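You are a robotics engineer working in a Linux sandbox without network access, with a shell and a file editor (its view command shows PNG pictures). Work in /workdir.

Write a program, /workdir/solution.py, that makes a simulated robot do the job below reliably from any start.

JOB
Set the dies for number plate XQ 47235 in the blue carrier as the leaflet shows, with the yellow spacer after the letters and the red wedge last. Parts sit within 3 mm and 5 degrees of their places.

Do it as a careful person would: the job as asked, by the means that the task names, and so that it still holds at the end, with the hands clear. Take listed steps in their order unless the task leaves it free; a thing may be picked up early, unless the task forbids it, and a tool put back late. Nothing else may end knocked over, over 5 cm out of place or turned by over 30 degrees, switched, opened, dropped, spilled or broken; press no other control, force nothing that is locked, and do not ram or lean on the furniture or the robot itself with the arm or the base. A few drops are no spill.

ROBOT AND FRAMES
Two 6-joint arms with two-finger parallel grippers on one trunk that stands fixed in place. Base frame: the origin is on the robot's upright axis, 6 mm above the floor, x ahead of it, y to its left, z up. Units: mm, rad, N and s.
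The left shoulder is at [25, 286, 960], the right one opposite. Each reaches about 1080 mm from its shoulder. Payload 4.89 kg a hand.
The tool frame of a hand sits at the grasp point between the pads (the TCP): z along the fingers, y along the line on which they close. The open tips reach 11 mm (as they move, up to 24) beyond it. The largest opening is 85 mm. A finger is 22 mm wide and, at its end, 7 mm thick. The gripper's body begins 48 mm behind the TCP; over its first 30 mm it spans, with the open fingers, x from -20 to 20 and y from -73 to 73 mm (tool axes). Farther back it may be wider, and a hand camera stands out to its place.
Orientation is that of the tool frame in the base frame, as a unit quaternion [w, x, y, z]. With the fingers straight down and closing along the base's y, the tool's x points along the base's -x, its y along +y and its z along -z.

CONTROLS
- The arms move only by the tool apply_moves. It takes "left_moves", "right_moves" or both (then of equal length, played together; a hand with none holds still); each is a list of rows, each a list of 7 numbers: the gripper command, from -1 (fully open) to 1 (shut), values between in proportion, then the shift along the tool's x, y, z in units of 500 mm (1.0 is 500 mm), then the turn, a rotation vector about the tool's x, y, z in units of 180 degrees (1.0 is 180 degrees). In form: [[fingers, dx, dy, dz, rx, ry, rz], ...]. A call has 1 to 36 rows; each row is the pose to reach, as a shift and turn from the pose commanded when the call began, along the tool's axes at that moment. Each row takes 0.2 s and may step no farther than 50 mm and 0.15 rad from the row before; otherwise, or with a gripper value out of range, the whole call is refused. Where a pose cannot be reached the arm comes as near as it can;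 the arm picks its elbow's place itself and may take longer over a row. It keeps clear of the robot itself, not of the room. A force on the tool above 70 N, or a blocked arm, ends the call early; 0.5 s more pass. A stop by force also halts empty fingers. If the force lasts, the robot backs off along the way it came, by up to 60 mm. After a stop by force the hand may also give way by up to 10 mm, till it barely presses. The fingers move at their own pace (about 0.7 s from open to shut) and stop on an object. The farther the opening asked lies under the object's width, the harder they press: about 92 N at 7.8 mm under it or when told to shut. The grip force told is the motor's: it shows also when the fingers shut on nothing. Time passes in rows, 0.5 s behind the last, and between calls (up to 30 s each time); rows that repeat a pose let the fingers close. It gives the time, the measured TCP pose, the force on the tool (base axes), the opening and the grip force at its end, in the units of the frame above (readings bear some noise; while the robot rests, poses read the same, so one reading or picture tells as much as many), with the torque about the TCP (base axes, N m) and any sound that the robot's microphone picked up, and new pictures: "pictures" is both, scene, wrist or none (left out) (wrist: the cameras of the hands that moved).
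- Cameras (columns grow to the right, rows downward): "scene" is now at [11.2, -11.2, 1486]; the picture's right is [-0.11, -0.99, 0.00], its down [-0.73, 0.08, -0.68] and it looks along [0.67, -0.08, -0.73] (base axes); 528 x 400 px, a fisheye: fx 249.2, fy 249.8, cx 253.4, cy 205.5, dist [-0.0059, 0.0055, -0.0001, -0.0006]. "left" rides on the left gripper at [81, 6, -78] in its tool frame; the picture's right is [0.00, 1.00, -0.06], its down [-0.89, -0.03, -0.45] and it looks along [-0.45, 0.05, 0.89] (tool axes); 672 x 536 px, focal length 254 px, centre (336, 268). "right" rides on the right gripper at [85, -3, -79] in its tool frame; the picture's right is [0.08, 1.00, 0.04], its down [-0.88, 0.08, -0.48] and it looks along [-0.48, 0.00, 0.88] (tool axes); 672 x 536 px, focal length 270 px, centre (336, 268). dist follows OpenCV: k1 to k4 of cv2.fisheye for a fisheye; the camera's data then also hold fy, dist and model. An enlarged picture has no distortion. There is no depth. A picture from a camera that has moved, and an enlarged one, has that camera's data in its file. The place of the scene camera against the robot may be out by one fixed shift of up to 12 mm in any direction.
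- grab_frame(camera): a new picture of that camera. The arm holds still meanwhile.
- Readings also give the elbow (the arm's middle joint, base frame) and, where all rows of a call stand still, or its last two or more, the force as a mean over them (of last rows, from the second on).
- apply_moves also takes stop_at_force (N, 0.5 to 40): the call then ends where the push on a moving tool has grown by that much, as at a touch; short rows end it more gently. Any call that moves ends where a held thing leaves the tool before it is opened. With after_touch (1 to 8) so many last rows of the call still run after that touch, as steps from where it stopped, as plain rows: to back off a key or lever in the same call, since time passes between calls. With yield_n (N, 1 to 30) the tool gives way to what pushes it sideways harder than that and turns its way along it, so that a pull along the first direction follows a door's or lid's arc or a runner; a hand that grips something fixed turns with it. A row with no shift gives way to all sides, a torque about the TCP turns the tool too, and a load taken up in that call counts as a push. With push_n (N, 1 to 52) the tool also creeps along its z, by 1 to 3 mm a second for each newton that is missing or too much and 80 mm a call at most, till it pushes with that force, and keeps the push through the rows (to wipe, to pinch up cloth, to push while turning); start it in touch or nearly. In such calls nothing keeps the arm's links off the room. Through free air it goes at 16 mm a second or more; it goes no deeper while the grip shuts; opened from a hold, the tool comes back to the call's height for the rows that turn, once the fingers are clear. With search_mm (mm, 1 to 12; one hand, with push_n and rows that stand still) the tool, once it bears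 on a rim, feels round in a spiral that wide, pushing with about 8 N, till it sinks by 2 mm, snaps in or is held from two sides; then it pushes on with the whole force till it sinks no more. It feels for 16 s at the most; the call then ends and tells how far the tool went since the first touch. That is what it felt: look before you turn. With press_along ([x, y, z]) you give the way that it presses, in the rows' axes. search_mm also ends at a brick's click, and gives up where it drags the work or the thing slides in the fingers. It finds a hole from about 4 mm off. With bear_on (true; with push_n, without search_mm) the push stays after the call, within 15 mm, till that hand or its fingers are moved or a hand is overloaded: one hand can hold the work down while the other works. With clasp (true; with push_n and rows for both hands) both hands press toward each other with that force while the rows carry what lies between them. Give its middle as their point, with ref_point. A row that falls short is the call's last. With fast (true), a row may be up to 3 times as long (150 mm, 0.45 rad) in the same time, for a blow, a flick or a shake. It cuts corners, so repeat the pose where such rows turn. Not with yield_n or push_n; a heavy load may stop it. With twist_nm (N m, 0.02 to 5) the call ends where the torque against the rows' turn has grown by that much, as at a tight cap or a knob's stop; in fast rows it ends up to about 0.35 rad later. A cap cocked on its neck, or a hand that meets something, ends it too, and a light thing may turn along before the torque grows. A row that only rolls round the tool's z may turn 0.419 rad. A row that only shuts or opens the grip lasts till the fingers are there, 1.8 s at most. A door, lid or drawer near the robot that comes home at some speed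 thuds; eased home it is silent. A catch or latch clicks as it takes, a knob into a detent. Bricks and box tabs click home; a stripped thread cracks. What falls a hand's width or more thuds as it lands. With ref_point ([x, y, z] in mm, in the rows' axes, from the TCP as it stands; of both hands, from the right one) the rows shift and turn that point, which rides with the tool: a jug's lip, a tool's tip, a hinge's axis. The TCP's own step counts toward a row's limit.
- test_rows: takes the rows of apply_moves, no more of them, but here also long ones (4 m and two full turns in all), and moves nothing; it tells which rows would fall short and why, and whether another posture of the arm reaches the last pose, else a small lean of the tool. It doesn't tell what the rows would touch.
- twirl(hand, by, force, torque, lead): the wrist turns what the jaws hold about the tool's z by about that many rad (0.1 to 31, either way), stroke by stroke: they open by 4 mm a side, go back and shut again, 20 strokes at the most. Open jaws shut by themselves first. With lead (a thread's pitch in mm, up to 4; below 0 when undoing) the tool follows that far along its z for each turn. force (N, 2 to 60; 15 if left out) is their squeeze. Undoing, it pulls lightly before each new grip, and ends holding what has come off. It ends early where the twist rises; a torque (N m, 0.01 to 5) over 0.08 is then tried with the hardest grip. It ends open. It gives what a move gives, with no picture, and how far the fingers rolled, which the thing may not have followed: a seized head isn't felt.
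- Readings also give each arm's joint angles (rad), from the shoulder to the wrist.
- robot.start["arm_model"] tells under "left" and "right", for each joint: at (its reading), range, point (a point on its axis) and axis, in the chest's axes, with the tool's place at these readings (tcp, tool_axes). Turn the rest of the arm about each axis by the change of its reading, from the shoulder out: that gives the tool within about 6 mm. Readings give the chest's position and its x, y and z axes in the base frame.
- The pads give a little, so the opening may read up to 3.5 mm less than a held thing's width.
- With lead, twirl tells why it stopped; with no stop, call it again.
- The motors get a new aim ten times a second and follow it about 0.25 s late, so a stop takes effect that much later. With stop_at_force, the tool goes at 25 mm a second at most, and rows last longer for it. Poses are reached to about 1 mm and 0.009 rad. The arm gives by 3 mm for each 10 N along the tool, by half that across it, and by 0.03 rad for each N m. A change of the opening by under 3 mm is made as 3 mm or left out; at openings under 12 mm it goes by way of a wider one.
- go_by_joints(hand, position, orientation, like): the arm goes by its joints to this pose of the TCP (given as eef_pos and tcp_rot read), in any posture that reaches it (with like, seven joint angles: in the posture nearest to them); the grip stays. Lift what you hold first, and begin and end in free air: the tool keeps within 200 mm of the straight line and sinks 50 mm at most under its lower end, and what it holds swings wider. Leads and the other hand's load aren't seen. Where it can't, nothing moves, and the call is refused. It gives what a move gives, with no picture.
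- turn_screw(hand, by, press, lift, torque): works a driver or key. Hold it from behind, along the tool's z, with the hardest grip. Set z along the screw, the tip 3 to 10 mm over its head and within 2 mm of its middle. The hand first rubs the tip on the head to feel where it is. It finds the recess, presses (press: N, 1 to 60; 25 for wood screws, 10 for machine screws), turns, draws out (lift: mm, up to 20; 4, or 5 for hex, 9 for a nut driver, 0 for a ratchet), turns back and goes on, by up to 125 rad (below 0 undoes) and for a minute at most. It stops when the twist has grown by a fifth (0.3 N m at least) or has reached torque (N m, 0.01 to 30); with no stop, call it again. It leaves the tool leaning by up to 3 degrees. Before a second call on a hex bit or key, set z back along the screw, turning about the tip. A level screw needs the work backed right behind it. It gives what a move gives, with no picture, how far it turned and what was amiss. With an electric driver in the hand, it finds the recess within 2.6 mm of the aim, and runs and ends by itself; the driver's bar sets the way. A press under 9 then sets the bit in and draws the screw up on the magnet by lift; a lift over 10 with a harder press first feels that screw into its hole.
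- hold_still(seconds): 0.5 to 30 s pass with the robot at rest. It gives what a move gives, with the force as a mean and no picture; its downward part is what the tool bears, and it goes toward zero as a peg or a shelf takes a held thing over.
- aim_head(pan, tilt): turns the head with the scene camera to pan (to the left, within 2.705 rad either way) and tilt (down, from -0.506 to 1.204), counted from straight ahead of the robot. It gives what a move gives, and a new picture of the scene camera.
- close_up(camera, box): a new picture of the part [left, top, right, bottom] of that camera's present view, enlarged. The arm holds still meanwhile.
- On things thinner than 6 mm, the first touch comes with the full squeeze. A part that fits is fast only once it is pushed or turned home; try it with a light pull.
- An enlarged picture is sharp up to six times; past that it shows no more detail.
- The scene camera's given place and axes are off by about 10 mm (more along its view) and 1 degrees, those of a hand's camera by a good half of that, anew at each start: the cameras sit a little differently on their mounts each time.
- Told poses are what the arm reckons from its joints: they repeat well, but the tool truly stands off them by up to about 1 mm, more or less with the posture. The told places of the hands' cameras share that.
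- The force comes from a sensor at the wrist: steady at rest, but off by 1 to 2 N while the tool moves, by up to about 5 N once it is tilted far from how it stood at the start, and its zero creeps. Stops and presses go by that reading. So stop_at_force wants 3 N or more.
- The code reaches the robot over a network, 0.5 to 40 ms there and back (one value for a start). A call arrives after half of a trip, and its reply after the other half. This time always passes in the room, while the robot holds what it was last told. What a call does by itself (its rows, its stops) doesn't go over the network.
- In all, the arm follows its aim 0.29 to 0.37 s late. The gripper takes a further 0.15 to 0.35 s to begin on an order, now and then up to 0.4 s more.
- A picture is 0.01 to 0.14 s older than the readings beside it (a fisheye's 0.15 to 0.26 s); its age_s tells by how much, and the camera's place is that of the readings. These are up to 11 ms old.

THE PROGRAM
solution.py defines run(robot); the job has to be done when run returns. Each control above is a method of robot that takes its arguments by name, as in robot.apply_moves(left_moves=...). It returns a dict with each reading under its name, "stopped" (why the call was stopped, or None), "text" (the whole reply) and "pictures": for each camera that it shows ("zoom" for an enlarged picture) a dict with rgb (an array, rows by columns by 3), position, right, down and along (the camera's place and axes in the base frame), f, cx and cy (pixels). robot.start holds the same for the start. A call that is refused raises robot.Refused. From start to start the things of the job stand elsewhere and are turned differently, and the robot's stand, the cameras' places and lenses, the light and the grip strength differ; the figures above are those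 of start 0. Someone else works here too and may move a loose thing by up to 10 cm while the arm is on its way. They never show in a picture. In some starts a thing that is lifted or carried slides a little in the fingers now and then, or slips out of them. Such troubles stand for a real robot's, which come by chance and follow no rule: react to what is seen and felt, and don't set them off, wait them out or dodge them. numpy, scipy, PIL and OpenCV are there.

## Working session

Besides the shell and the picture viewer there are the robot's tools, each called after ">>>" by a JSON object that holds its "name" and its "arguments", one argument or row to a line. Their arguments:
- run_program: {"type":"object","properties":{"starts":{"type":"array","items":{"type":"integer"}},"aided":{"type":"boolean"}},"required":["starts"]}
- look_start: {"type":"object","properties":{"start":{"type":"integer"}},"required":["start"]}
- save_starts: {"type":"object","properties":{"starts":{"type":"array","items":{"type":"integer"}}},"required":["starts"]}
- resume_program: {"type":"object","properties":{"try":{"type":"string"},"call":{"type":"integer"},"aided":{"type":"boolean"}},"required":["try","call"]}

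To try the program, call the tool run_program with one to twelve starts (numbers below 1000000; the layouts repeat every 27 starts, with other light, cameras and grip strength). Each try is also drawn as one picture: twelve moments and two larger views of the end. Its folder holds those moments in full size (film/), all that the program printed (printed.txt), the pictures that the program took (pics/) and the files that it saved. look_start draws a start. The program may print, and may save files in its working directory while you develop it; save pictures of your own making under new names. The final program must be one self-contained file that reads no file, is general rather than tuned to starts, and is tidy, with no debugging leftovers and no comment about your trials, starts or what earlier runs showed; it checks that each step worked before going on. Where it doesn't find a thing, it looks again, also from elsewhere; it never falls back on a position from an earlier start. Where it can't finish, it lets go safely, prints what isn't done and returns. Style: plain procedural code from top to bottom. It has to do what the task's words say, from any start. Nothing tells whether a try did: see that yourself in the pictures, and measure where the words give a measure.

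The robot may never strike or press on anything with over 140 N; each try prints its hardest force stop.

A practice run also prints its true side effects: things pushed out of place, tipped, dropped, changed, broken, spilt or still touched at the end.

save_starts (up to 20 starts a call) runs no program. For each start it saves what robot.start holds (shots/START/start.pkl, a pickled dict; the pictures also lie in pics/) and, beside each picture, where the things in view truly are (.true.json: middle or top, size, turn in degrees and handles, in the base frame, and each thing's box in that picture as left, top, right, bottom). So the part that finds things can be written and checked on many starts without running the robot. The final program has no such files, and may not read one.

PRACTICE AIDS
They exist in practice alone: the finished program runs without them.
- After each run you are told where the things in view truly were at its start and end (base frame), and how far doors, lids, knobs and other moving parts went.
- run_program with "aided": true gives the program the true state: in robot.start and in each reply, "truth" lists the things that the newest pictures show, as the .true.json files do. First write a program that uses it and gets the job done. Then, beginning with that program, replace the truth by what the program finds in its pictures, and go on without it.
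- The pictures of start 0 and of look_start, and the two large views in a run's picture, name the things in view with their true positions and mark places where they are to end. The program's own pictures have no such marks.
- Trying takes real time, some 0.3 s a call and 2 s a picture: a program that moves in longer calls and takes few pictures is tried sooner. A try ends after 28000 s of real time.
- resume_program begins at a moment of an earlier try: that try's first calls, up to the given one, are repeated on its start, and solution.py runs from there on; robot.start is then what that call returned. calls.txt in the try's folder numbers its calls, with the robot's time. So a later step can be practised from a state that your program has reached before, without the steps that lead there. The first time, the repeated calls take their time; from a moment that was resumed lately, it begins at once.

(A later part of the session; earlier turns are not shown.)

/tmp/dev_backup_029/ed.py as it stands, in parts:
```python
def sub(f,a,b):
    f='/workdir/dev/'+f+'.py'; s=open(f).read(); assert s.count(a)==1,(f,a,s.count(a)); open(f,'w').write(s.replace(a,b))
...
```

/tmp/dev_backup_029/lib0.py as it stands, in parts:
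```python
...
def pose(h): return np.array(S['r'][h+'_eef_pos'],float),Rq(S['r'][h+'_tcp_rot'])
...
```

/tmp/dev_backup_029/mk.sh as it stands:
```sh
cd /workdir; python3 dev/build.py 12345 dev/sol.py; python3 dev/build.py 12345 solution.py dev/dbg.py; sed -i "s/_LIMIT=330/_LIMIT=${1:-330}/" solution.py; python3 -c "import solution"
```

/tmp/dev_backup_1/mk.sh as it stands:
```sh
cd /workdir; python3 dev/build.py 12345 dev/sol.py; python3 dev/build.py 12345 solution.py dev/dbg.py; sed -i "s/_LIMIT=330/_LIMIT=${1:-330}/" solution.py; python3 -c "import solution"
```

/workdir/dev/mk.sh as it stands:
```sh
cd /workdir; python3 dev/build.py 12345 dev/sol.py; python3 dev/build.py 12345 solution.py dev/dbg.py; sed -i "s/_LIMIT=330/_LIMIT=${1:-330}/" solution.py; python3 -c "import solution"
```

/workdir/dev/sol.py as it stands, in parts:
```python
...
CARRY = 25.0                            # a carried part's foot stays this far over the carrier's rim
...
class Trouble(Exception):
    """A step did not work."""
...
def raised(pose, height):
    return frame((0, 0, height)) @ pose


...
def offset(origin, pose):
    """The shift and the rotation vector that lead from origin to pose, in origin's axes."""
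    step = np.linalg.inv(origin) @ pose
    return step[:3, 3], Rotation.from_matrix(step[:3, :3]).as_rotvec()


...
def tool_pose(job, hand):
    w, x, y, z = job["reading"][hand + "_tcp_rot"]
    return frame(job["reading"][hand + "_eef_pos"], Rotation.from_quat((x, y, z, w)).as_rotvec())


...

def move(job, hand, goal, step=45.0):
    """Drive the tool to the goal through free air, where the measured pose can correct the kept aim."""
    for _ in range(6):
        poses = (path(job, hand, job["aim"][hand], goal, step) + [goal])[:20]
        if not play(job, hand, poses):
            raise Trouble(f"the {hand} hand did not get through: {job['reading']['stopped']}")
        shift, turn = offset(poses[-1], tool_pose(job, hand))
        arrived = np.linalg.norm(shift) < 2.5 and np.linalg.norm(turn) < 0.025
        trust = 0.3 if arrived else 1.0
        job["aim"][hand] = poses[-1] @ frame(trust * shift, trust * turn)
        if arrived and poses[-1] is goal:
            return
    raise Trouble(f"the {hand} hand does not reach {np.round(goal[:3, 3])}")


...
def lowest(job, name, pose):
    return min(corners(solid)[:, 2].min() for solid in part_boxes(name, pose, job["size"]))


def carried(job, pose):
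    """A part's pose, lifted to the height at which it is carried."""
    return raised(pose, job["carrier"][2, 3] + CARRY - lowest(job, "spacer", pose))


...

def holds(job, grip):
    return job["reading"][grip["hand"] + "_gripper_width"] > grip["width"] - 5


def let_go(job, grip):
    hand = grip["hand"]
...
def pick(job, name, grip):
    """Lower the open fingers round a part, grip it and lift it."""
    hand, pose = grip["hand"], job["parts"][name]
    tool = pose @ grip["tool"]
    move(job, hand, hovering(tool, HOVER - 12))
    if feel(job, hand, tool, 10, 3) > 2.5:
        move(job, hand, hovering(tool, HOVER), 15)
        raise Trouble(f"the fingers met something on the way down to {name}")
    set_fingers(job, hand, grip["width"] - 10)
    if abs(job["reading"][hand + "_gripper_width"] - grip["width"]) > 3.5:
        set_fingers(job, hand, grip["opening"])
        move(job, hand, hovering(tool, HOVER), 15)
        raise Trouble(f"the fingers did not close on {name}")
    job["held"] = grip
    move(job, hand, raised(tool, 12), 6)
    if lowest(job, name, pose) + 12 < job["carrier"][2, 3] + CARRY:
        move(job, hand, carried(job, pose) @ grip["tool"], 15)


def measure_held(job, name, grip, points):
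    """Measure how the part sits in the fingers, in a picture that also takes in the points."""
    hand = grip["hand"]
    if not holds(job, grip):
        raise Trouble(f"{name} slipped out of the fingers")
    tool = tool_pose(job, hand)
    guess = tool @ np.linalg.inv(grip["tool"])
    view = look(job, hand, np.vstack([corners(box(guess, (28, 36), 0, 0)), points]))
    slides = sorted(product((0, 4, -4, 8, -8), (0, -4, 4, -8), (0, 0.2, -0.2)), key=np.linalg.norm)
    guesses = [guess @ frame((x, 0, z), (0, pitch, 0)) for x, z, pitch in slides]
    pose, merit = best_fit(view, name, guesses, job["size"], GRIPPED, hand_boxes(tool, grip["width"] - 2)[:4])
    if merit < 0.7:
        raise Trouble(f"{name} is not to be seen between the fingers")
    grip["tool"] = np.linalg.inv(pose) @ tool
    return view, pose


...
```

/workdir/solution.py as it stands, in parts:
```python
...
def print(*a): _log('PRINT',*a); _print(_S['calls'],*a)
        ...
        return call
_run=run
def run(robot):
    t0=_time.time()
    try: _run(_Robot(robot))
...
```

```bash
cd /workdir && sed -n 366,412p runs/031_start111/log.txt | cut -c1-220
```

```text
239  seated  view#239 3 -> True [-1.2  0.6  0. ]
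239  seated  view#239 5 -> True [-1.4  0.3  0. ]
239 plan  wedge -> ({left w55 m6.5 tilt-30.0 tcp[-8.5  0.   5.3]} <853.1 -46.3 755.3 y-83.0 s0.0>) 
239 examine  wedge {left w55 m6.5 tilt-30.0 tcp[-8.5  0.   5.3]}
242  best_fit -> (<993.5 40.4 753.8 y-58.3 s0.5> 1.00) wedge view#242 moved [-1.8  4.8 -6.1]
242  best_fit -> (<993.4 40.7 753.4 y-58.3 s0.0> 1.00) wedge view#242 moved [-0.3 -0.  -0.5]
242 = -> False 
242 plan  wedge -> ({left w55 m6.5 tilt-30.0 tcp[-10.5   0.    8.8]} <853.1 -46.3 755.3 y-83.0 s0.0>) 
242 examine  wedge {left w55 m6.5 tilt-30.0 tcp[-10.5   0.    8.8]}
244  best_fit -> (<993.5 40.8 753.7 y-58.3 s0.8> 1.00) wedge view#244 moved [-0.   0.1  0.3]
244  best_fit -> (<993.4 40.8 753.6 y-58.3 s0.0> 1.00) wedge view#244 moved [-0.1 -0.  -0.1]
244 = -> True 
244 pick  wedge {left w55 m6.5 tilt-30.0 tcp[-10.5   0.    8.8]}
246  feel  left <987.9 49.8 762.4 y-58.3 s150.0> -> 0.76 at <987.4 50.0 762.9 y-58.6 s150.0> F[1.9, 0.3, 0.3] w67.6/0 
247  set_fingers  left 44.87 -> None at <987.4 50.1 763.2 y-58.6 s150.0> F[2.0, 0.3, 0.8] w54.8/65 
248     TRUTH locking wedge [994.0, 41.0, 765.0] -58.0 0 [748.0, 783.0] 
249     TRUTH locking wedge [994.0, 41.0, 802.0] -58.0 0 [784.0, 819.0] 
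249 set_down  wedge {left w55 m6.5 tilt-30.0 tcp[-10.5   0.    8.8]} <853.1 -46.3 755.3 y-83.0 s0.0>
250     TRUTH locking wedge [854.0, -47.0, 802.0] -83.0 1 [784.0, 820.0] 
251      TRUTH locking wedge [854.0, -47.0, 755.0] -83.0 0 [737.0, 772.0] 
251  feel  left <851.8 -35.9 759.0 y-83.0 s150.0> -> 4.50 at <852.3 -36.0 763.5 y-82.8 s149.7> F[1.4, 0.1, 0.8] w54.8/65 stopped in row 21 (left hand): the force on the tool changed by as much as was asked; the 
252  set_fingers  left 62.87 -> None at <852.3 -36.0 763.5 y-82.8 s149.7> F[1.5, 0.1, 0.1] w63.2/0 
253 plan  wedge -> ({left w55 m6.5 tilt8.0 tcp[-3.   0.  11.9]} None) 
253 examine  wedge {left w55 m6.5 tilt8.0 tcp[-3.   0.  11.9]}
257  best_fit -> (<853.9 -47.1 754.2 y-82.7 s0.1> 1.00) wedge view#257 moved [ 0.9  0.7 -1.1]
257  best_fit -> (<853.9 -47.1 754.2 y-82.7 s0.0> 1.00) wedge view#257 moved [-0.  0.  0.]
257 = -> True 
257 pick  wedge {left w55 m6.5 tilt8.0 tcp[-3.   0.  11.9]}
259  feel  left <853.5 -44.1 766.1 y97.3 s172.0> -> 0.68 at <854.0 -44.0 766.5 y97.0 s172.1> F[1.1, 0.0, 0.6] w68.4/0 
260      TRUTH figure eight die [925.0, -58.0, 748.0] -80.0 0 [737.0, 758.0] 
260     play short <853.5 -44.1 766.1 y97.3 s172.0> at <854.2 -44.0 768.9 y97.5 s172.2> F[0.8, 0.1, 5.0] w54.8/60  None
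260  set_fingers  left 44.87 -> None at <854.2 -44.0 768.9 y97.5 s172.2> F[0.8, 0.1, 5.0] w54.8/60 
261     TRUTH locking wedge [855.0, -46.0, 764.0] -82.0 0 [746.0, 782.0] 
262     TRUTH locking wedge [855.0, -46.0, 799.0] -83.0 0 [781.0, 816.0] 
262 insert  wedge {left w55 m6.5 tilt8.0 tcp[-3.   0.  11.9]}
263     TRUTH locking wedge [883.0, -2.0, 799.0] -83.0 0 [781.0, 817.0] 
264   best_fit -> (<882.8 -2.8 799.0 y-82.7 s2.3> 0.94) wedge view#264 moved [ 0.2  0.3 -2.5]
264  measure_held  wedge {left w55 m6.5 tilt5.7 tcp[-2.6 -0.3 14.5]} -> (view#264 <882.8 -2.8 799.0 y-82.7 s2.3>) {left w55 m6.5 tilt5.7 tcp[-2.6 -0.3 14.5]}
264  fit -> (<862.9 157.3 756.6 y-83.0 s0.0> 1.00) carrier view#264 moved [ 0.6  0.1 -0.5]
265     TRUTH locking wedge [879.0, 30.0, 802.0] -83.0 2 [783.0, 820.0] 
266      TRUTH locking wedge [879.0, 30.0, 771.0] -83.0 2 [753.0, 789.0] 
266  feel  left <878.1 31.3 784.9 y96.6 s174.3> -> 0.53 at <877.9 31.6 785.3 y96.7 s174.3> F[1.0, 0.0, 0.5] w54.8/60 
267      TRUTH locking wedge [880.0, 29.0, 769.0] -83.0 2 [750.0, 787.0] 
267  feel  left <878.1 31.3 772.9 y96.6 s174.3> -> 10.01 at <878.6 31.0 782.9 y96.7 s174.2> F[0.0, 0.6, 2.3] w54.8/61 stopped in row 12 (left hand): the force on the tool changed by as much as was asked; the 
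268  set_fingers  left 62.87 -> None at <878.4 31.7 782.0 y96.7 s174.2> F[1.0, 0.3, 0.8] w63.6/0 
269  check_flat  left wedge
270   best_fit -> (<879.4 28.6 768.1 y-83.2 s1.8> 1.00) wedge view#270 moved [-0.5  0.7 -0.8]
```

```bash
cd /workdir && cat dev/ed.py && cat > /tmp/e1.py <<'EOF'
from ed import *
sub('p5','''def holds(job, grip):
    return job["reading"][grip["hand"] + "_gripper_width"] > grip["width"] - 5


''','')
sub('p3','''def move(job, hand, goal, step=45.0):''','''def holds(job, grip):
    return job["reading"][grip["hand"] + "_gripper_width"] > grip["width"] - 5


def move(job, hand, goal, step=45.0):''')
sub('p3','''        shift, turn = offset(poses[-1], tool_pose(job, hand))
        arrived''','''        if job["held"] is not None and not holds(job, job["held"]):
            raise Trouble(f"the part slipped out of the {hand} hand")
        shift, turn = offset(poses[-1], tool_pose(job, hand))
        arrived''')
sub('p5','''    if not holds(job, grip):
        raise Trouble(f"{name} slipped out of the fingers")
''','')
sub('p5','''    move(job, hand, raised(tool, 12), 6)
    if lowest(job, name, pose) + 12 < job["carrier"][2, 3] + CARRY:
        move(job, hand, carried(job, pose) @ grip["tool"], 15)
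''','''    move(job, hand, raised(tool, max(carried(job, pose)[2, 3] - pose[2, 3], 12)), 7)
''')
EOF
PYTHONPATH=dev python3 /tmp/e1.py && bash dev/mk.sh 700 && sed -n 80,120p dev/dbg.py
```

```text
def sub(f,a,b):
    f='/workdir/dev/'+f+'.py'; s=open(f).read(); assert s.count(a)==1,(f,a,s.count(a)); open(f,'w').write(s.replace(a,b))
def put(f,name,text):
    """replace the function name by text"""
    import re
    f='/workdir/dev/'+f+'.py'; s=open(f).read(); i=s.index('\ndef '+name+'(')+1
    m=re.search(r'\n\n\n(?=def |# ---|\Z)',s[i:]); j=i+m.start()+1 if m else len(s)
    open(f,'w').write(s[:i]+text.strip('\n')+'\n'+s[j:] if text else s[:i]+s[j+2:])
def run(robot):
    t0=_time.time()
    try: _run(_Robot(robot))
    except Exception: print(_tb.format_exc()[-600:])
    print('real %.0f s'%(_time.time()-t0))
```

```bash
cd /workdir && python3 - <<'EOF'
s=open('solution.py').read()
extra='''
_seated0=seated
_F={'n':0}
def seated(job,view,name):
    if name=="spacer" and len(job["set"])==4 and _F['n']<3:
        _F['n']+=1; print('forced doubt'); return False
    if name=="2" and len(job["set"])==8 and _F['n']<6:
        _F['n']+=1; print('forced doubt'); return False
    return _seated0(job,view,name)
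'''
s=s.replace('\n_run=run\n',extra+'\n_run=run\n')
open('solution.py','w').write(s)
EOF
tail -20 solution.py
```

```text
                    o=_S['truth'].get(t['name'])
                    if o is None or np.abs(np.subtract(o['centre'],t['centre'])).max()>1.1: _log('   TRUTH',t['name'],t['centre'],t.get('yaw'),t.get('tilt'),t.get('foot_top_z'),t.get('size') if o is None else '')
                    _S['truth'][t['name']]=t
            return r
        return call
_seated0=seated
_F={'n':0}
def seated(job,view,name):
    if name=="spacer" and len(job["set"])==4 and _F['n']<3:
        _F['n']+=1; print('forced doubt'); return False
    if name=="2" and len(job["set"])==8 and _F['n']<6:
        _F['n']+=1; print('forced doubt'); return False
    return _seated0(job,view,name)

_run=run
def run(robot):
    t0=_time.time()
    try: _run(_Robot(robot))
    except Exception: print(_tb.format_exc()[-600:])
    print('real %.0f s'%(_time.time()-t0))
```

>>> {"name": "run_program", "arguments": {
  "starts": [118,119,120],
  "aided": true
}}

```text
start 118: the program ran to its end; ended at 850 s after 438 calls; force stops 0; side effects: none; picture: runs/032_start118/film.png
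truly, at the start (base frame, mm): letter x die middle [757.0, -199.0, 758.0], turned -173.0 degrees; letter q die middle [760.0, 579.0, 753.0], turned -158.0 degrees; seal spacer middle [890.0, 430.0, 756.0], turned 141.0 degrees; figure four die middle [783.0, 444.0, 758.0], turned -99.0 degrees; figure seven die middle [924.0, 134.0, 758.0], turned 109.0 degrees; figure two die middle [946.0, -28.0, 758.0], turned -92.0 degrees; figure three die middle [736.0, 14.0, 758.0], turned -142.0 degrees; figure five die middle [948.0, -107.0, 758.0], turned 20.0 degrees; locking wedge middle [867.0, 507.0, 765.0], turned 90.0 degrees; figure eight die middle [868.0, -62.0, 758.0], turned -87.0 degrees; die carrier middle [821.0, 147.0, 757.0], turned -87.0 degrees; letter k die middle [769.0, 355.0, 758.0], turned -87.0 degrees; die pan middle [850.0, 148.0, 749.0], turned -87.0 degrees
truly, at the end (base frame, mm): letter x die middle [816.0, 274.0, 771.0], turned -87.0 degrees; letter q die middle [817.0, 242.0, 771.0], turned -87.0 degrees; seal spacer middle [819.0, 211.0, 770.0], turned 93.0 degrees; figure four die middle [820.0, 180.0, 771.0], turned -87.0 degrees; figure seven die middle [822.0, 148.0, 771.0], turned -87.0 degrees; figure two die middle [823.0, 117.0, 771.0], turned -87.0 degrees; figure three die middle [824.0, 86.0, 771.0], turned -87.0 degrees; figure five die middle [826.0, 54.0, 771.0], turned -87.0 degrees; locking wedge middle [827.0, 21.0, 778.0], turned 93.0 degrees; letter k die middle [769.0, 355.0, 758.0], turned -87.0 degrees
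115 Trying again: the left hand did not get through: stopped in row 13 (left hand): the held thing left the tool; the commanded pose is now the measured one.
149 forced doubt
151 forced doubt
153 forced doubt
245 Trying again: the left hand did not get through: stopped in row 8 (left hand): the held thing left the tool; the commanded pose is now the measured one.
332 forced doubt
334 forced doubt
336 forced doubt
438 All nine parts sit in their slots.
438 real 831 s

start 119: the program ran to its end; ended at 770 s after 395 calls; force stops 0; side effects: none; picture: runs/032_start119/film.png
truly, at the start (base frame, mm): letter x die middle [869.0, 275.0, 752.0], turned -26.0 degrees; letter q die middle [721.0, -304.0, 752.0], turned 165.0 degrees; seal spacer middle [883.0, -71.0, 751.0], turned -87.0 degrees; figure four die middle [715.0, -395.0, 748.0], turned 80.0 degrees; figure seven die middle [757.0, 406.0, 752.0], turned -99.0 degrees; figure two die middle [712.0, -175.0, 752.0], turned 15.0 degrees; figure three die middle [893.0, 176.0, 752.0], turned 12.0 degrees; figure five die middle [895.0, 66.0, 752.0], turned -60.0 degrees; locking wedge middle [929.0, -293.0, 759.0], turned 32.0 degrees; letter k die middle [723.0, 257.0, 752.0], turned -87.0 degrees; figure one die middle [802.0, 261.0, 752.0], turned -87.0 degrees; die carrier middle [776.0, 42.0, 752.0], turned -87.0 degrees; figure eight die middle [824.0, -173.0, 752.0], turned -87.0 degrees; die pan middle [804.0, 44.0, 744.0], turned -87.0 degrees
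truly, at the end (base frame, mm): letter x die middle [770.0, 166.0, 765.0], turned -87.0 degrees; letter q die middle [772.0, 135.0, 765.0], turned -87.0 degrees; seal spacer middle [773.0, 105.0, 764.0], turned 93.0 degrees; figure four die middle [775.0, 74.0, 765.0], turned -87.0 degrees; figure seven die middle [776.0, 44.0, 765.0], turned -87.0 degrees; figure two die middle [778.0, 13.0, 765.0], turned -87.0 degrees; figure three die middle [779.0, -17.0, 765.0], turned -87.0 degrees; figure five die middle [781.0, -48.0, 765.0], turned -87.0 degrees; locking wedge middle [783.0, -80.0, 772.0], turned 93.0 degrees; letter k die middle [723.0, 257.0, 752.0], turned -87.0 degrees; figure one die middle [802.0, 261.0, 752.0], turned -87.0 degrees
132 forced doubt
134 forced doubt
136 forced doubt
282 forced doubt
284 forced doubt
286 forced doubt
395 All nine parts sit in their slots.
395 real 748 s

start 120: the program ran to its end; ended at 773 s after 395 calls; force stops 0; side effects: none; picture: runs/032_start120/film.png
truly, at the start (base frame, mm): letter x die middle [695.0, -104.0, 760.0], turned 11.0 degrees; letter q die middle [699.0, 311.0, 760.0], turned 48.0 degrees; seal spacer middle [795.0, 384.0, 759.0], turned -93.0 degrees; figure four die middle [768.0, -450.0, 756.0], turned 30.0 degrees; figure seven die middle [902.0, -60.0, 760.0], turned 92.0 degrees; figure two die middle [838.0, 302.0, 760.0], turned 69.0 degrees; figure three die middle [904.0, 136.0, 760.0], turned 138.0 degrees; figure five die middle [922.0, -297.0, 760.0], turned 14.0 degrees; locking wedge middle [920.0, -202.0, 767.0], turned 119.0 degrees; letter k die middle [736.0, 238.0, 760.0], turned -86.0 degrees; figure one die middle [815.0, 243.0,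 760.0], turned -86.0 degrees; die carrier middle [792.0, 19.0, 760.0], turned -86.0 degrees; die pan middle [819.0, 21.0, 751.0], turned -86.0 degrees; figure eight die middle [843.0, -199.0, 760.0], turned -86.0 degrees
truly, at the end (base frame, mm): letter x die middle [783.0, 146.0, 774.0], turned -86.0 degrees; letter q die middle [786.0, 114.0, 774.0], turned -86.0 degrees; seal spacer middle [788.0, 83.0, 772.0], turned -86.0 degrees; figure four die middle [790.0, 52.0, 774.0], turned -86.0 degrees; figure seven die middle [792.0, 20.0, 774.0], turned -86.0 degrees; figure two die middle [794.0, -11.0, 774.0], turned -86.0 degrees; figure three die middle [796.0, -42.0, 774.0], turned -86.0 degrees; figure five die middle [798.0, -74.0, 774.0], turned -86.0 degrees; locking wedge middle [800.0, -107.0, 781.0], turned 94.0 degrees; letter k die middle [736.0, 238.0, 760.0], turned -86.0 degrees
39 Trying again: X is not where it was.
133 forced doubt
135 forced doubt
137 forced doubt
283 forced doubt
285 forced doubt
287 forced doubt
395 All nine parts sit in their slots.
395 real 774 s
```

```bash
cd /workdir && bash dev/mk.sh 700 && grep -c "forced" solution.py; python3 dev/ev.py 032; awk 'length>120' dev/sol.py
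```

```text
0
032_start118 flat: slope<0.5 merit>0.92 dz -1.6..-0.4 | seat x -1.9..0.1 y -0.0..1.1 | carrier>1.00 F16 | moved: 
032_start119 flat: slope<0.8 merit>0.91 dz -1.7..-0.1 | seat x -1.9..0.3 y -0.3..1.0 | carrier>1.00 F22 | moved: 
032_start120 flat: slope<0.9 merit>0.91 dz -1.2..-0.0 | seat x -2.0..0.3 y -0.2..0.9 | carrier>0.88 F21 | moved: 
```

>>> {"name": "run_program", "arguments": {
  "starts": [121,122,123,124,125,126,127,135,136,137,138,139],
  "aided": true
}}

```text
start 121: the program ran to its end; ended at 387 s after 201 calls; force stops 0; side effects: none; picture: runs/033_start121/film.png
truly, at the start (base frame, mm): letter x die middle [643.0, -349.0, 747.0], turned -35.0 degrees; letter q die middle [671.0, 17.0, 747.0], turned -75.0 degrees; seal spacer middle [910.0, 153.0, 745.0], turned -62.0 degrees; figure four die middle [889.0, -132.0, 747.0], turned -111.0 degrees; figure seven die middle [644.0, -195.0, 747.0], turned 83.0 degrees; figure two die middle [812.0, 311.0, 747.0], turned 78.0 degrees; figure three die middle [845.0, -191.0, 747.0], turned -75.0 degrees; figure five die middle [732.0, -315.0, 747.0], turned -107.0 degrees; locking wedge middle [908.0, 257.0, 754.0], turned -63.0 degrees; letter k die middle [743.0, 189.0, 747.0], turned -96.0 degrees; figure one die middle [823.0, 181.0, 747.0], turned -96.0 degrees; figure eight die middle [779.0, -262.0, 747.0], turned -96.0 degrees; die carrier middle [763.0, -37.0, 746.0], turned -96.0 degrees; die pan middle [792.0, -39.0, 737.0], turned -96.0 degrees
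truly, at the end (base frame, mm): letter x die middle [777.0, 93.0, 760.0], turned -96.0 degrees; letter q die middle [773.0, 61.0, 760.0], turned -96.0 degrees; seal spacer middle [770.0, 29.0, 759.0], turned -96.0 degrees; figure four die middle [767.0, -3.0, 760.0], turned -96.0 degrees; figure seven die middle [764.0, -35.0, 760.0], turned -96.0 degrees; figure two die middle [760.0, -67.0, 760.0], turned -96.0 degrees; figure three die middle [757.0, -99.0, 760.0], turned -96.0 degrees; figure five die middle [754.0, -131.0, 760.0], turned -96.0 degrees; locking wedge middle [751.0, -165.0, 767.0], turned 85.0 degrees; figure eight die middle [779.0, -262.0, 747.0], turned -96.0 degrees; letter k die middle [743.0, 189.0, 747.0], turned -96.0 degrees
201 All nine parts sit in their slots.
201 real 388 s

start 122: the program ran to its end; ended at 411 s after 206 calls; force stops 0; side effects: none; picture: runs/033_start122/film.png
truly, at the start (base frame, mm): letter x die middle [928.0, -369.0, 756.0], turned -13.0 degrees; letter q die middle [700.0, -4.0, 756.0], turned 163.0 degrees; seal spacer middle [764.0, -312.0, 755.0], turned -94.0 degrees; figure four die middle [816.0, -392.0, 756.0], turned -142.0 degrees; figure seven die middle [717.0, 324.0, 756.0], turned -15.0 degrees; figure two die middle [899.0, 128.0, 756.0], turned -49.0 degrees; figure three die middle [906.0, 207.0, 756.0], turned -65.0 degrees; figure five die middle [909.0, 444.0, 751.0], turned 129.0 degrees; locking wedge middle [933.0, -215.0, 763.0], turned -115.0 degrees; letter k die middle [739.0, 184.0, 756.0], turned -85.0 degrees; figure one die middle [819.0, 191.0, 756.0], turned -85.0 degrees; die carrier middle [801.0, -33.0, 756.0], turned -85.0 degrees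; die pan middle [829.0, -31.0, 747.0], turned -85.0 degrees
truly, at the end (base frame, mm): letter x die middle [790.0, 99.0, 770.0], turned -85.0 degrees; letter q die middle [793.0, 66.0, 770.0], turned -85.0 degrees; seal spacer middle [796.0, 34.0, 769.0], turned 95.0 degrees; figure four die middle [798.0, 1.0, 770.0], turned -85.0 degrees; figure seven die middle [801.0, -32.0, 770.0], turned -85.0 degrees; figure two die middle [804.0, -65.0, 770.0], turned -85.0 degrees; figure three die middle [807.0, -97.0, 770.0], turned -85.0 degrees; figure five die middle [810.0, -131.0, 770.0], turned -85.0 degrees; locking wedge middle [813.0, -164.0, 777.0], turned -85.0 degrees; letter k die middle [739.0, 184.0, 756.0], turned -85.0 degrees
58 Trying again: Q is not where it was.
206 All nine parts sit in their slots.
206 real 419 s

start 123: the program ran to its end; ended at 433 s after 215 calls; force stops 0; side effects: none; picture: runs/033_start123/film.png
truly, at the start (base frame, mm): letter x die middle [745.0, 90.0, 765.0], turned 143.0 degrees; letter q die middle [952.0, -19.0, 765.0], turned -130.0 degrees; seal spacer middle [922.0, -233.0, 763.0], turned 63.0 degrees; figure four die middle [807.0, 397.0, 765.0], turned 13.0 degrees; figure seven die middle [779.0, -290.0, 765.0], turned -55.0 degrees; figure two die middle [847.0, -414.0, 760.0], turned 132.0 degrees; figure three die middle [968.0, 250.0, 765.0], turned -67.0 degrees; figure five die middle [793.0, -194.0, 765.0], turned 32.0 degrees; locking wedge middle [959.0, 416.0, 771.0], turned 135.0 degrees; letter k die middle [796.0, 284.0, 765.0], turned -88.0 degrees; figure one die middle [878.0, 286.0, 765.0], turned -88.0 degrees; die carrier middle [847.0, 60.0, 764.0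], turned -88.0 degrees; die pan middle [876.0, 61.0, 756.0], turned -88.0 degrees
truly, at the end (base frame, mm): letter x die middle [843.0, 184.0, 778.0], turned -88.0 degrees; letter q die middle [844.0, 153.0, 778.0], turned -88.0 degrees; seal spacer middle [845.0, 123.0, 776.0], turned 92.0 degrees; figure four die middle [846.0, 92.0, 778.0], turned -88.0 degrees; figure seven die middle [848.0, 62.0, 778.0], turned -88.0 degrees; figure two die middle [849.0, 31.0, 778.0], turned -88.0 degrees; figure three die middle [850.0, 1.0, 778.0], turned -88.0 degrees; figure five die middle [851.0, -30.0, 778.0], turned -88.0 degrees; locking wedge middle [852.0, -62.0, 784.0], turned 92.0 degrees; letter k die middle [796.0, 284.0, 765.0], turned -88.0 degrees
215 All nine parts sit in their slots.
215 real 423 s

start 124: the program ran to its end; ended at 516 s after 253 calls; force stops 0; side effects: none; picture: runs/033_start124/film.png
truly, at the start (base frame, mm): letter x die middle [961.0, -236.0, 759.0], turned -159.0 degrees; letter q die middle [837.0, 417.0, 754.0], turned -42.0 degrees; seal spacer middle [779.0, -289.0, 758.0], turned 127.0 degrees; figure four die middle [939.0, -408.0, 759.0], turned -124.0 degrees; figure seven die middle [787.0, -386.0, 759.0], turned 132.0 degrees; figure two die middle [771.0, -435.0, 759.0], turned 53.0 degrees; figure three die middle [871.0, 304.0, 759.0], turned 143.0 degrees; figure five die middle [925.0, 220.0, 759.0], turned -95.0 degrees; locking wedge middle [954.0, 23.0, 766.0], turned -128.0 degrees; letter k die middle [789.0, 162.0, 759.0], turned -86.0 degrees; figure one die middle [871.0, 168.0, 759.0], turned -86.0 degrees; figure eight die middle [902.0, -271.0, 759.0], turned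 -86.0 degrees; die carrier middle [848.0, -54.0, 759.0], turned -86.0 degrees
truly, at the end (base frame, mm): letter x die middle [839.0, 74.0, 773.0], turned -86.0 degrees; letter q die middle [841.0, 42.0, 773.0], turned -86.0 degrees; seal spacer middle [844.0, 11.0, 771.0], turned 94.0 degrees; figure four die middle [846.0, -21.0, 773.0], turned -86.0 degrees; figure seven die middle [848.0, -53.0, 773.0], turned -86.0 degrees; figure two die middle [850.0, -85.0, 773.0], turned -86.0 degrees; figure three die middle [852.0, -117.0, 773.0], turned -86.0 degrees; figure five die middle [855.0, -148.0, 773.0], turned -86.0 degrees; locking wedge middle [857.0, -182.0, 780.0], turned -86.0 degrees
118 Trying again: the fingers did not close on 7.
253 All nine parts sit in their slots.
253 real 506 s

start 125: the program ran to its end; ended at 412 s after 207 calls; force stops 0; side effects: none; picture: runs/033_start125/film.png
truly, at the start (base frame, mm): letter x die middle [725.0, -45.0, 752.0], turned 178.0 degrees; letter q die middle [903.0, -103.0, 752.0], turned 133.0 degrees; seal spacer middle [933.0, 329.0, 750.0], turned -82.0 degrees; figure four die middle [954.0, 233.0, 752.0], turned 85.0 degrees; figure seven die middle [726.0, 87.0, 752.0], turned 9.0 degrees; figure two die middle [849.0, -374.0, 752.0], turned 15.0 degrees; figure three die middle [787.0, -289.0, 752.0], turned -127.0 degrees; figure five die middle [698.0, -232.0, 752.0], turned -116.0 degrees; locking wedge middle [916.0, 57.0, 759.0], turned -60.0 degrees; figure eight die middle [829.0, -239.0, 752.0], turned -94.0 degrees; letter k die middle [781.0, 196.0, 752.0], turned -94.0 degrees; die carrier middle [808.0, -22.0, 751.0], turned -94.0 degrees; die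 pan middle [836.0, -24.0, 742.0], turned -94.0 degrees
truly, at the end (base frame, mm): letter x die middle [818.0, 110.0, 765.0], turned -94.0 degrees; letter q die middle [815.0, 77.0, 765.0], turned -94.0 degrees; seal spacer middle [813.0, 45.0, 764.0], turned 86.0 degrees; figure four die middle [811.0, 12.0, 765.0], turned -94.0 degrees; figure seven die middle [808.0, -20.0, 765.0], turned -94.0 degrees; figure two die middle [806.0, -53.0, 765.0], turned -94.0 degrees; figure three die middle [803.0, -85.0, 765.0], turned -94.0 degrees; figure five die middle [801.0, -118.0, 765.0], turned -95.0 degrees; locking wedge middle [798.0, -152.0, 772.0], turned -94.0 degrees
207 All nine parts sit in their slots.
207 real 419 s

start 126: the program ran to its end; ended at 458 s after 225 calls; force stops 0; side effects: none; picture: runs/033_start126/film.png
truly, at the start (base frame, mm): letter x die middle [829.0, -200.0, 747.0], turned 57.0 degrees; letter q die middle [947.0, -227.0, 747.0], turned 89.0 degrees; seal spacer middle [946.0, -160.0, 746.0], turned -44.0 degrees; figure four die middle [924.0, 183.0, 747.0], turned -64.0 degrees; figure seven die middle [929.0, 330.0, 747.0], turned -33.0 degrees; figure two die middle [931.0, 31.0, 747.0], turned -176.0 degrees; figure three die middle [960.0, 590.0, 742.0], turned -57.0 degrees; figure five die middle [781.0, -269.0, 747.0], turned -71.0 degrees; locking wedge middle [901.0, 472.0, 754.0], turned -67.0 degrees; letter k die middle [764.0, 316.0, 747.0], turned -87.0 degrees; figure one die middle [849.0, 320.0, 747.0], turned -87.0 degrees; die carrier middle [820.0, 106.0, 747.0], turned -87.0 degrees
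truly, at the end (base frame, mm): letter x die middle [814.0, 234.0, 760.0], turned -87.0 degrees; letter q die middle [816.0, 202.0, 760.0], turned -87.0 degrees; seal spacer middle [817.0, 170.0, 759.0], turned 93.0 degrees; figure four die middle [819.0, 139.0, 760.0], turned -87.0 degrees; figure seven die middle [820.0, 107.0, 760.0], turned -87.0 degrees; figure two die middle [822.0, 76.0, 760.0], turned -87.0 degrees; figure three die middle [824.0, 44.0, 760.0], turned -87.0 degrees; figure five die middle [826.0, 12.0, 760.0], turned -87.0 degrees; locking wedge middle [827.0, -21.0, 767.0], turned -87.0 degrees; letter k die middle [765.0, 316.0, 747.0], turned -87.0 degrees
225 All nine parts sit in their slots.
225 real 440 s

start 127: the program ran to its end; ended at 392 s after 206 calls; force stops 0; side effects: none; picture: runs/033_start127/film.png
truly, at the start (base frame, mm): letter x die middle [825.0, 329.0, 764.0], turned 96.0 degrees; letter q die middle [889.0, 15.0, 764.0], turned 110.0 degrees; seal spacer middle [847.0, -248.0, 763.0], turned 64.0 degrees; figure four die middle [655.0, 297.0, 764.0], turned -157.0 degrees; figure seven die middle [889.0, 222.0, 764.0], turned 159.0 degrees; figure two die middle [906.0, -305.0, 764.0], turned 50.0 degrees; figure three die middle [812.0, 476.0, 759.0], turned 63.0 degrees; figure five die middle [745.0, -225.0, 764.0], turned -164.0 degrees; locking wedge middle [913.0, -218.0, 771.0], turned -121.0 degrees; letter k die middle [706.0, 240.0, 764.0], turned -84.0 degrees; figure one die middle [788.0, 248.0, 764.0], turned -84.0 degrees
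truly, at the end (base frame, mm): letter x die middle [759.0, 148.0, 777.0], turned -84.0 degrees; letter q die middle [762.0, 117.0, 777.0], turned -84.0 degrees; seal spacer middle [765.0, 86.0, 776.0], turned -84.0 degrees; figure four die middle [768.0, 55.0, 777.0], turned -84.0 degrees; figure seven die middle [771.0, 25.0, 777.0], turned -84.0 degrees; figure two die middle [774.0, -6.0, 777.0], turned -84.0 degrees; figure three die middle [777.0, -37.0, 777.0], turned -84.0 degrees; figure five die middle [780.0, -69.0, 777.0], turned -85.0 degrees; locking wedge middle [783.0, -100.0, 784.0], turned -84.0 degrees; letter k die middle [706.0, 240.0, 764.0], turned -84.0 degrees; figure one die middle [788.0, 248.0, 764.0], turned -84.0 degrees
206 All nine parts sit in their slots.
206 real 389 s

start 135: the program ran to its end; ended at 394 s after 202 calls; force stops 0; side effects: none; picture: runs/033_start135/film.png
truly, at the start (base frame, mm): letter x die middle [713.0, -174.0, 750.0], turned -95.0 degrees; letter q die middle [864.0, 136.0, 750.0], turned 142.0 degrees; seal spacer middle [916.0, -150.0, 748.0], turned 158.0 degrees; figure four die middle [846.0, 378.0, 750.0], turned -141.0 degrees; figure seven die middle [743.0, 382.0, 750.0], turned 44.0 degrees; figure two die middle [722.0, -382.0, 745.0], turned -68.0 degrees; figure three die middle [900.0, -250.0, 750.0], turned 111.0 degrees; figure five die middle [881.0, 33.0, 750.0], turned -114.0 degrees; locking wedge middle [871.0, -371.0, 751.0], turned -131.0 degrees; letter k die middle [695.0, 283.0, 750.0], turned -83.0 degrees; figure one die middle [777.0, 293.0, 750.0], turned -83.0 degrees; die carrier middle [764.0, 70.0, 749.0], turned -83.0 degrees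; die pan middle [793.0, 73.0, 741.0], turned -83.0 degrees
truly, at the end (base frame, mm): letter x die middle [750.0, 195.0, 763.0], turned -83.0 degrees; letter q die middle [753.0, 164.0, 763.0], turned -83.0 degrees; seal spacer middle [757.0, 133.0, 761.0], turned -83.0 degrees; figure four die middle [760.0, 102.0, 763.0], turned -83.0 degrees; figure seven die middle [764.0, 71.0, 763.0], turned -83.0 degrees; figure two die middle [767.0, 40.0, 763.0], turned -83.0 degrees; figure three die middle [771.0, 9.0, 763.0], turned -83.0 degrees; figure five die middle [774.0, -23.0, 763.0], turned -83.0 degrees; locking wedge middle [778.0, -54.0, 769.0], turned -84.0 degrees; letter k die middle [695.0, 283.0, 750.0], turned -83.0 degrees; figure one die middle [777.0, 293.0, 750.0], turned -83.0 degrees
202 All nine parts sit in their slots.
202 real 383 s

start 136: the program ran to its end; ended at 471 s after 233 calls; force stops 0; side effects: none; picture: runs/033_start136/film.png
truly, at the start (base frame, mm): letter x die middle [794.0, -22.0, 747.0], turned -2.0 degrees; letter q die middle [901.0, 136.0, 747.0], turned -56.0 degrees; seal spacer middle [1005.0, 30.0, 745.0], turned 163.0 degrees; figure four die middle [755.0, -475.0, 747.0], turned 30.0 degrees; figure seven die middle [972.0, -414.0, 747.0], turned -112.0 degrees; figure two die middle [876.0, -505.0, 747.0], turned 75.0 degrees; figure three die middle [948.0, -272.0, 747.0], turned 11.0 degrees; figure five die middle [1029.0, 120.0, 747.0], turned 10.0 degrees; figure eight die middle [892.0, -374.0, 747.0], turned -96.0 degrees; letter k die middle [854.0, 68.0, 747.0], turned -96.0 degrees; die carrier middle [875.0, -153.0, 746.0], turned -96.0 degrees
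truly, at the end (base frame, mm): letter x die middle [889.0, -29.0, 760.0], turned -96.0 degrees; letter q die middle [886.0, -60.0, 760.0], turned -96.0 degrees; seal spacer middle [882.0, -90.0, 759.0], turned -96.0 degrees; figure four die middle [879.0, -121.0, 760.0], turned -96.0 degrees; figure seven die middle [876.0, -152.0, 760.0], turned -96.0 degrees; figure two die middle [873.0, -183.0, 760.0], turned -96.0 degrees; figure three die middle [869.0, -214.0, 760.0], turned -96.0 degrees; figure five die middle [866.0, -245.0, 760.0], turned -96.0 degrees; locking wedge middle [863.0, -277.0, 767.0], turned 84.0 degrees
233 All nine parts sit in their slots.
233 real 469 s

start 137: the program ran to its end; ended at 396 s after 202 calls; force stops 0; side effects: none; picture: runs/033_start137/film.png
truly, at the start (base frame, mm): letter x die middle [781.0, -335.0, 750.0], turned -47.0 degrees; letter q die middle [909.0, -2.0, 750.0], turned -43.0 degrees; seal spacer middle [851.0, -346.0, 748.0], turned 94.0 degrees; figure four die middle [811.0, 282.0, 750.0], turned 109.0 degrees; figure seven die middle [881.0, 350.0, 745.0], turned 179.0 degrees; figure two die middle [814.0, -511.0, 745.0], turned -98.0 degrees; figure three die middle [896.0, -129.0, 750.0], turned -11.0 degrees; figure five die middle [948.0, 161.0, 750.0], turned -53.0 degrees; locking wedge middle [908.0, -191.0, 756.0], turned -78.0 degrees; letter k die middle [776.0, 130.0, 750.0], turned -91.0 degrees; figure eight die middle [844.0, -294.0, 750.0], turned -91.0 degrees; figure one die middle [855.0, 128.0, 750.0], turned -91.0 degrees
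truly, at the end (base frame, mm): letter x die middle [816.0, 44.0, 763.0], turned -91.0 degrees; letter q die middle [815.0, 13.0, 763.0], turned -91.0 degrees; seal spacer middle [815.0, -18.0, 762.0], turned 89.0 degrees; figure four die middle [814.0, -49.0, 763.0], turned -91.0 degrees; figure seven die middle [813.0, -80.0, 763.0], turned -91.0 degrees; figure two die middle [812.0, -112.0, 763.0], turned -91.0 degrees; figure three die middle [811.0, -143.0, 763.0], turned -91.0 degrees; figure five die middle [810.0, -175.0, 763.0], turned -92.0 degrees; locking wedge middle [810.0, -206.0, 770.0], turned 89.0 degrees
202 All nine parts sit in their slots.
202 real 405 s

start 138: the program ran to its end; ended at 525 s after 253 calls; force stops 0; side effects: none; picture: runs/033_start138/film.png
truly, at the start (base frame, mm): letter x die middle [948.0, 297.0, 748.0], turned 24.0 degrees; letter q die middle [1031.0, -46.0, 748.0], turned 175.0 degrees; seal spacer middle [903.0, -132.0, 746.0], turned -57.0 degrees; figure four die middle [800.0, -67.0, 748.0], turned 152.0 degrees; figure seven die middle [832.0, -169.0, 748.0], turned 173.0 degrees; figure two die middle [941.0, 509.0, 748.0], turned -84.0 degrees; figure three die middle [827.0, 498.0, 748.0], turned -9.0 degrees; figure five die middle [746.0, 590.0, 743.0], turned 106.0 degrees; locking wedge middle [994.0, 41.0, 754.0], turned -58.0 degrees; letter k die middle [795.0, 374.0, 748.0], turned -83.0 degrees; figure one die middle [873.0, 384.0, 748.0], turned -83.0 degrees; die carrier middle [864.0, 158.0, 747.0], turned -83.0 degrees; die pan middle [891.0, 161.0, 738.0], turned -83.0 degrees; figure eight die middle [927.0, -59.0, 748.0], turned -83.0 degrees
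truly, at the end (base frame, mm): letter x die middle [848.0, 288.0, 761.0], turned -83.0 degrees; letter q die middle [852.0, 256.0, 761.0], turned -83.0 degrees; seal spacer middle [856.0, 224.0, 760.0], turned 97.0 degrees; figure four die middle [860.0, 192.0, 761.0], turned -83.0 degrees; figure seven die middle [864.0, 160.0, 761.0], turned -83.0 degrees; figure two die middle [868.0, 128.0, 761.0], turned -83.0 degrees; figure three die middle [872.0, 95.0, 761.0], turned -83.0 degrees; figure five die middle [876.0, 63.0, 761.0], turned -83.0 degrees; locking wedge middle [880.0, 30.0, 769.0], turned -83.0 degrees; letter k die middle [796.0, 374.0, 748.0], turned -83.0 degrees
253 All nine parts sit in their slots.
253 real 516 s

start 139: the program ran to its end; ended at 373 s after 196 calls; force stops 0; side effects: none; picture: runs/033_start139/film.png
truly, at the start (base frame, mm): letter x die middle [686.0, -84.0, 750.0], turned -76.0 degrees; letter q die middle [919.0, 356.0, 750.0], turned -71.0 degrees; seal spacer middle [718.0, 406.0, 748.0], turned 12.0 degrees; figure four die middle [805.0, -277.0, 750.0], turned 105.0 degrees; figure seven die middle [885.0, -49.0, 750.0], turned -53.0 degrees; figure two die middle [910.0, -140.0, 750.0], turned -120.0 degrees; figure three die middle [886.0, 407.0, 750.0], turned 99.0 degrees; figure five die middle [890.0, -297.0, 750.0], turned 28.0 degrees; locking wedge middle [795.0, 399.0, 757.0], turned -4.0 degrees; letter k die middle [765.0, 286.0, 750.0], turned -93.0 degrees; figure one die middle [845.0, 281.0, 750.0], turned -93.0 degrees; die carrier middle [794.0, 64.0, 749.0], turned -93.0 degrees; figure eight die middle [819.0, -158.0, 750.0], turned -93.0 degrees; die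 pan middle [822.0, 62.0, 741.0], turned -93.0 degrees
truly, at the end (base frame, mm): letter x die middle [802.0, 190.0, 763.0], turned -93.0 degrees; letter q die middle [799.0, 159.0, 763.0], turned -93.0 degrees; seal spacer middle [798.0, 128.0, 762.0], turned -93.0 degrees; figure four die middle [796.0, 96.0, 763.0], turned -93.0 degrees; figure seven die middle [794.0, 65.0, 763.0], turned -93.0 degrees; figure two die middle [792.0, 34.0, 763.0], turned -93.0 degrees; figure three die middle [791.0, 3.0, 763.0], turned -93.0 degrees; figure five die middle [789.0, -29.0, 763.0], turned -93.0 degrees; locking wedge middle [786.0, -61.0, 770.0], turned -93.0 degrees; letter k die middle [765.0, 286.0, 750.0], turned -93.0 degrees
196 All nine parts sit in their slots.
196 real 376 s
```

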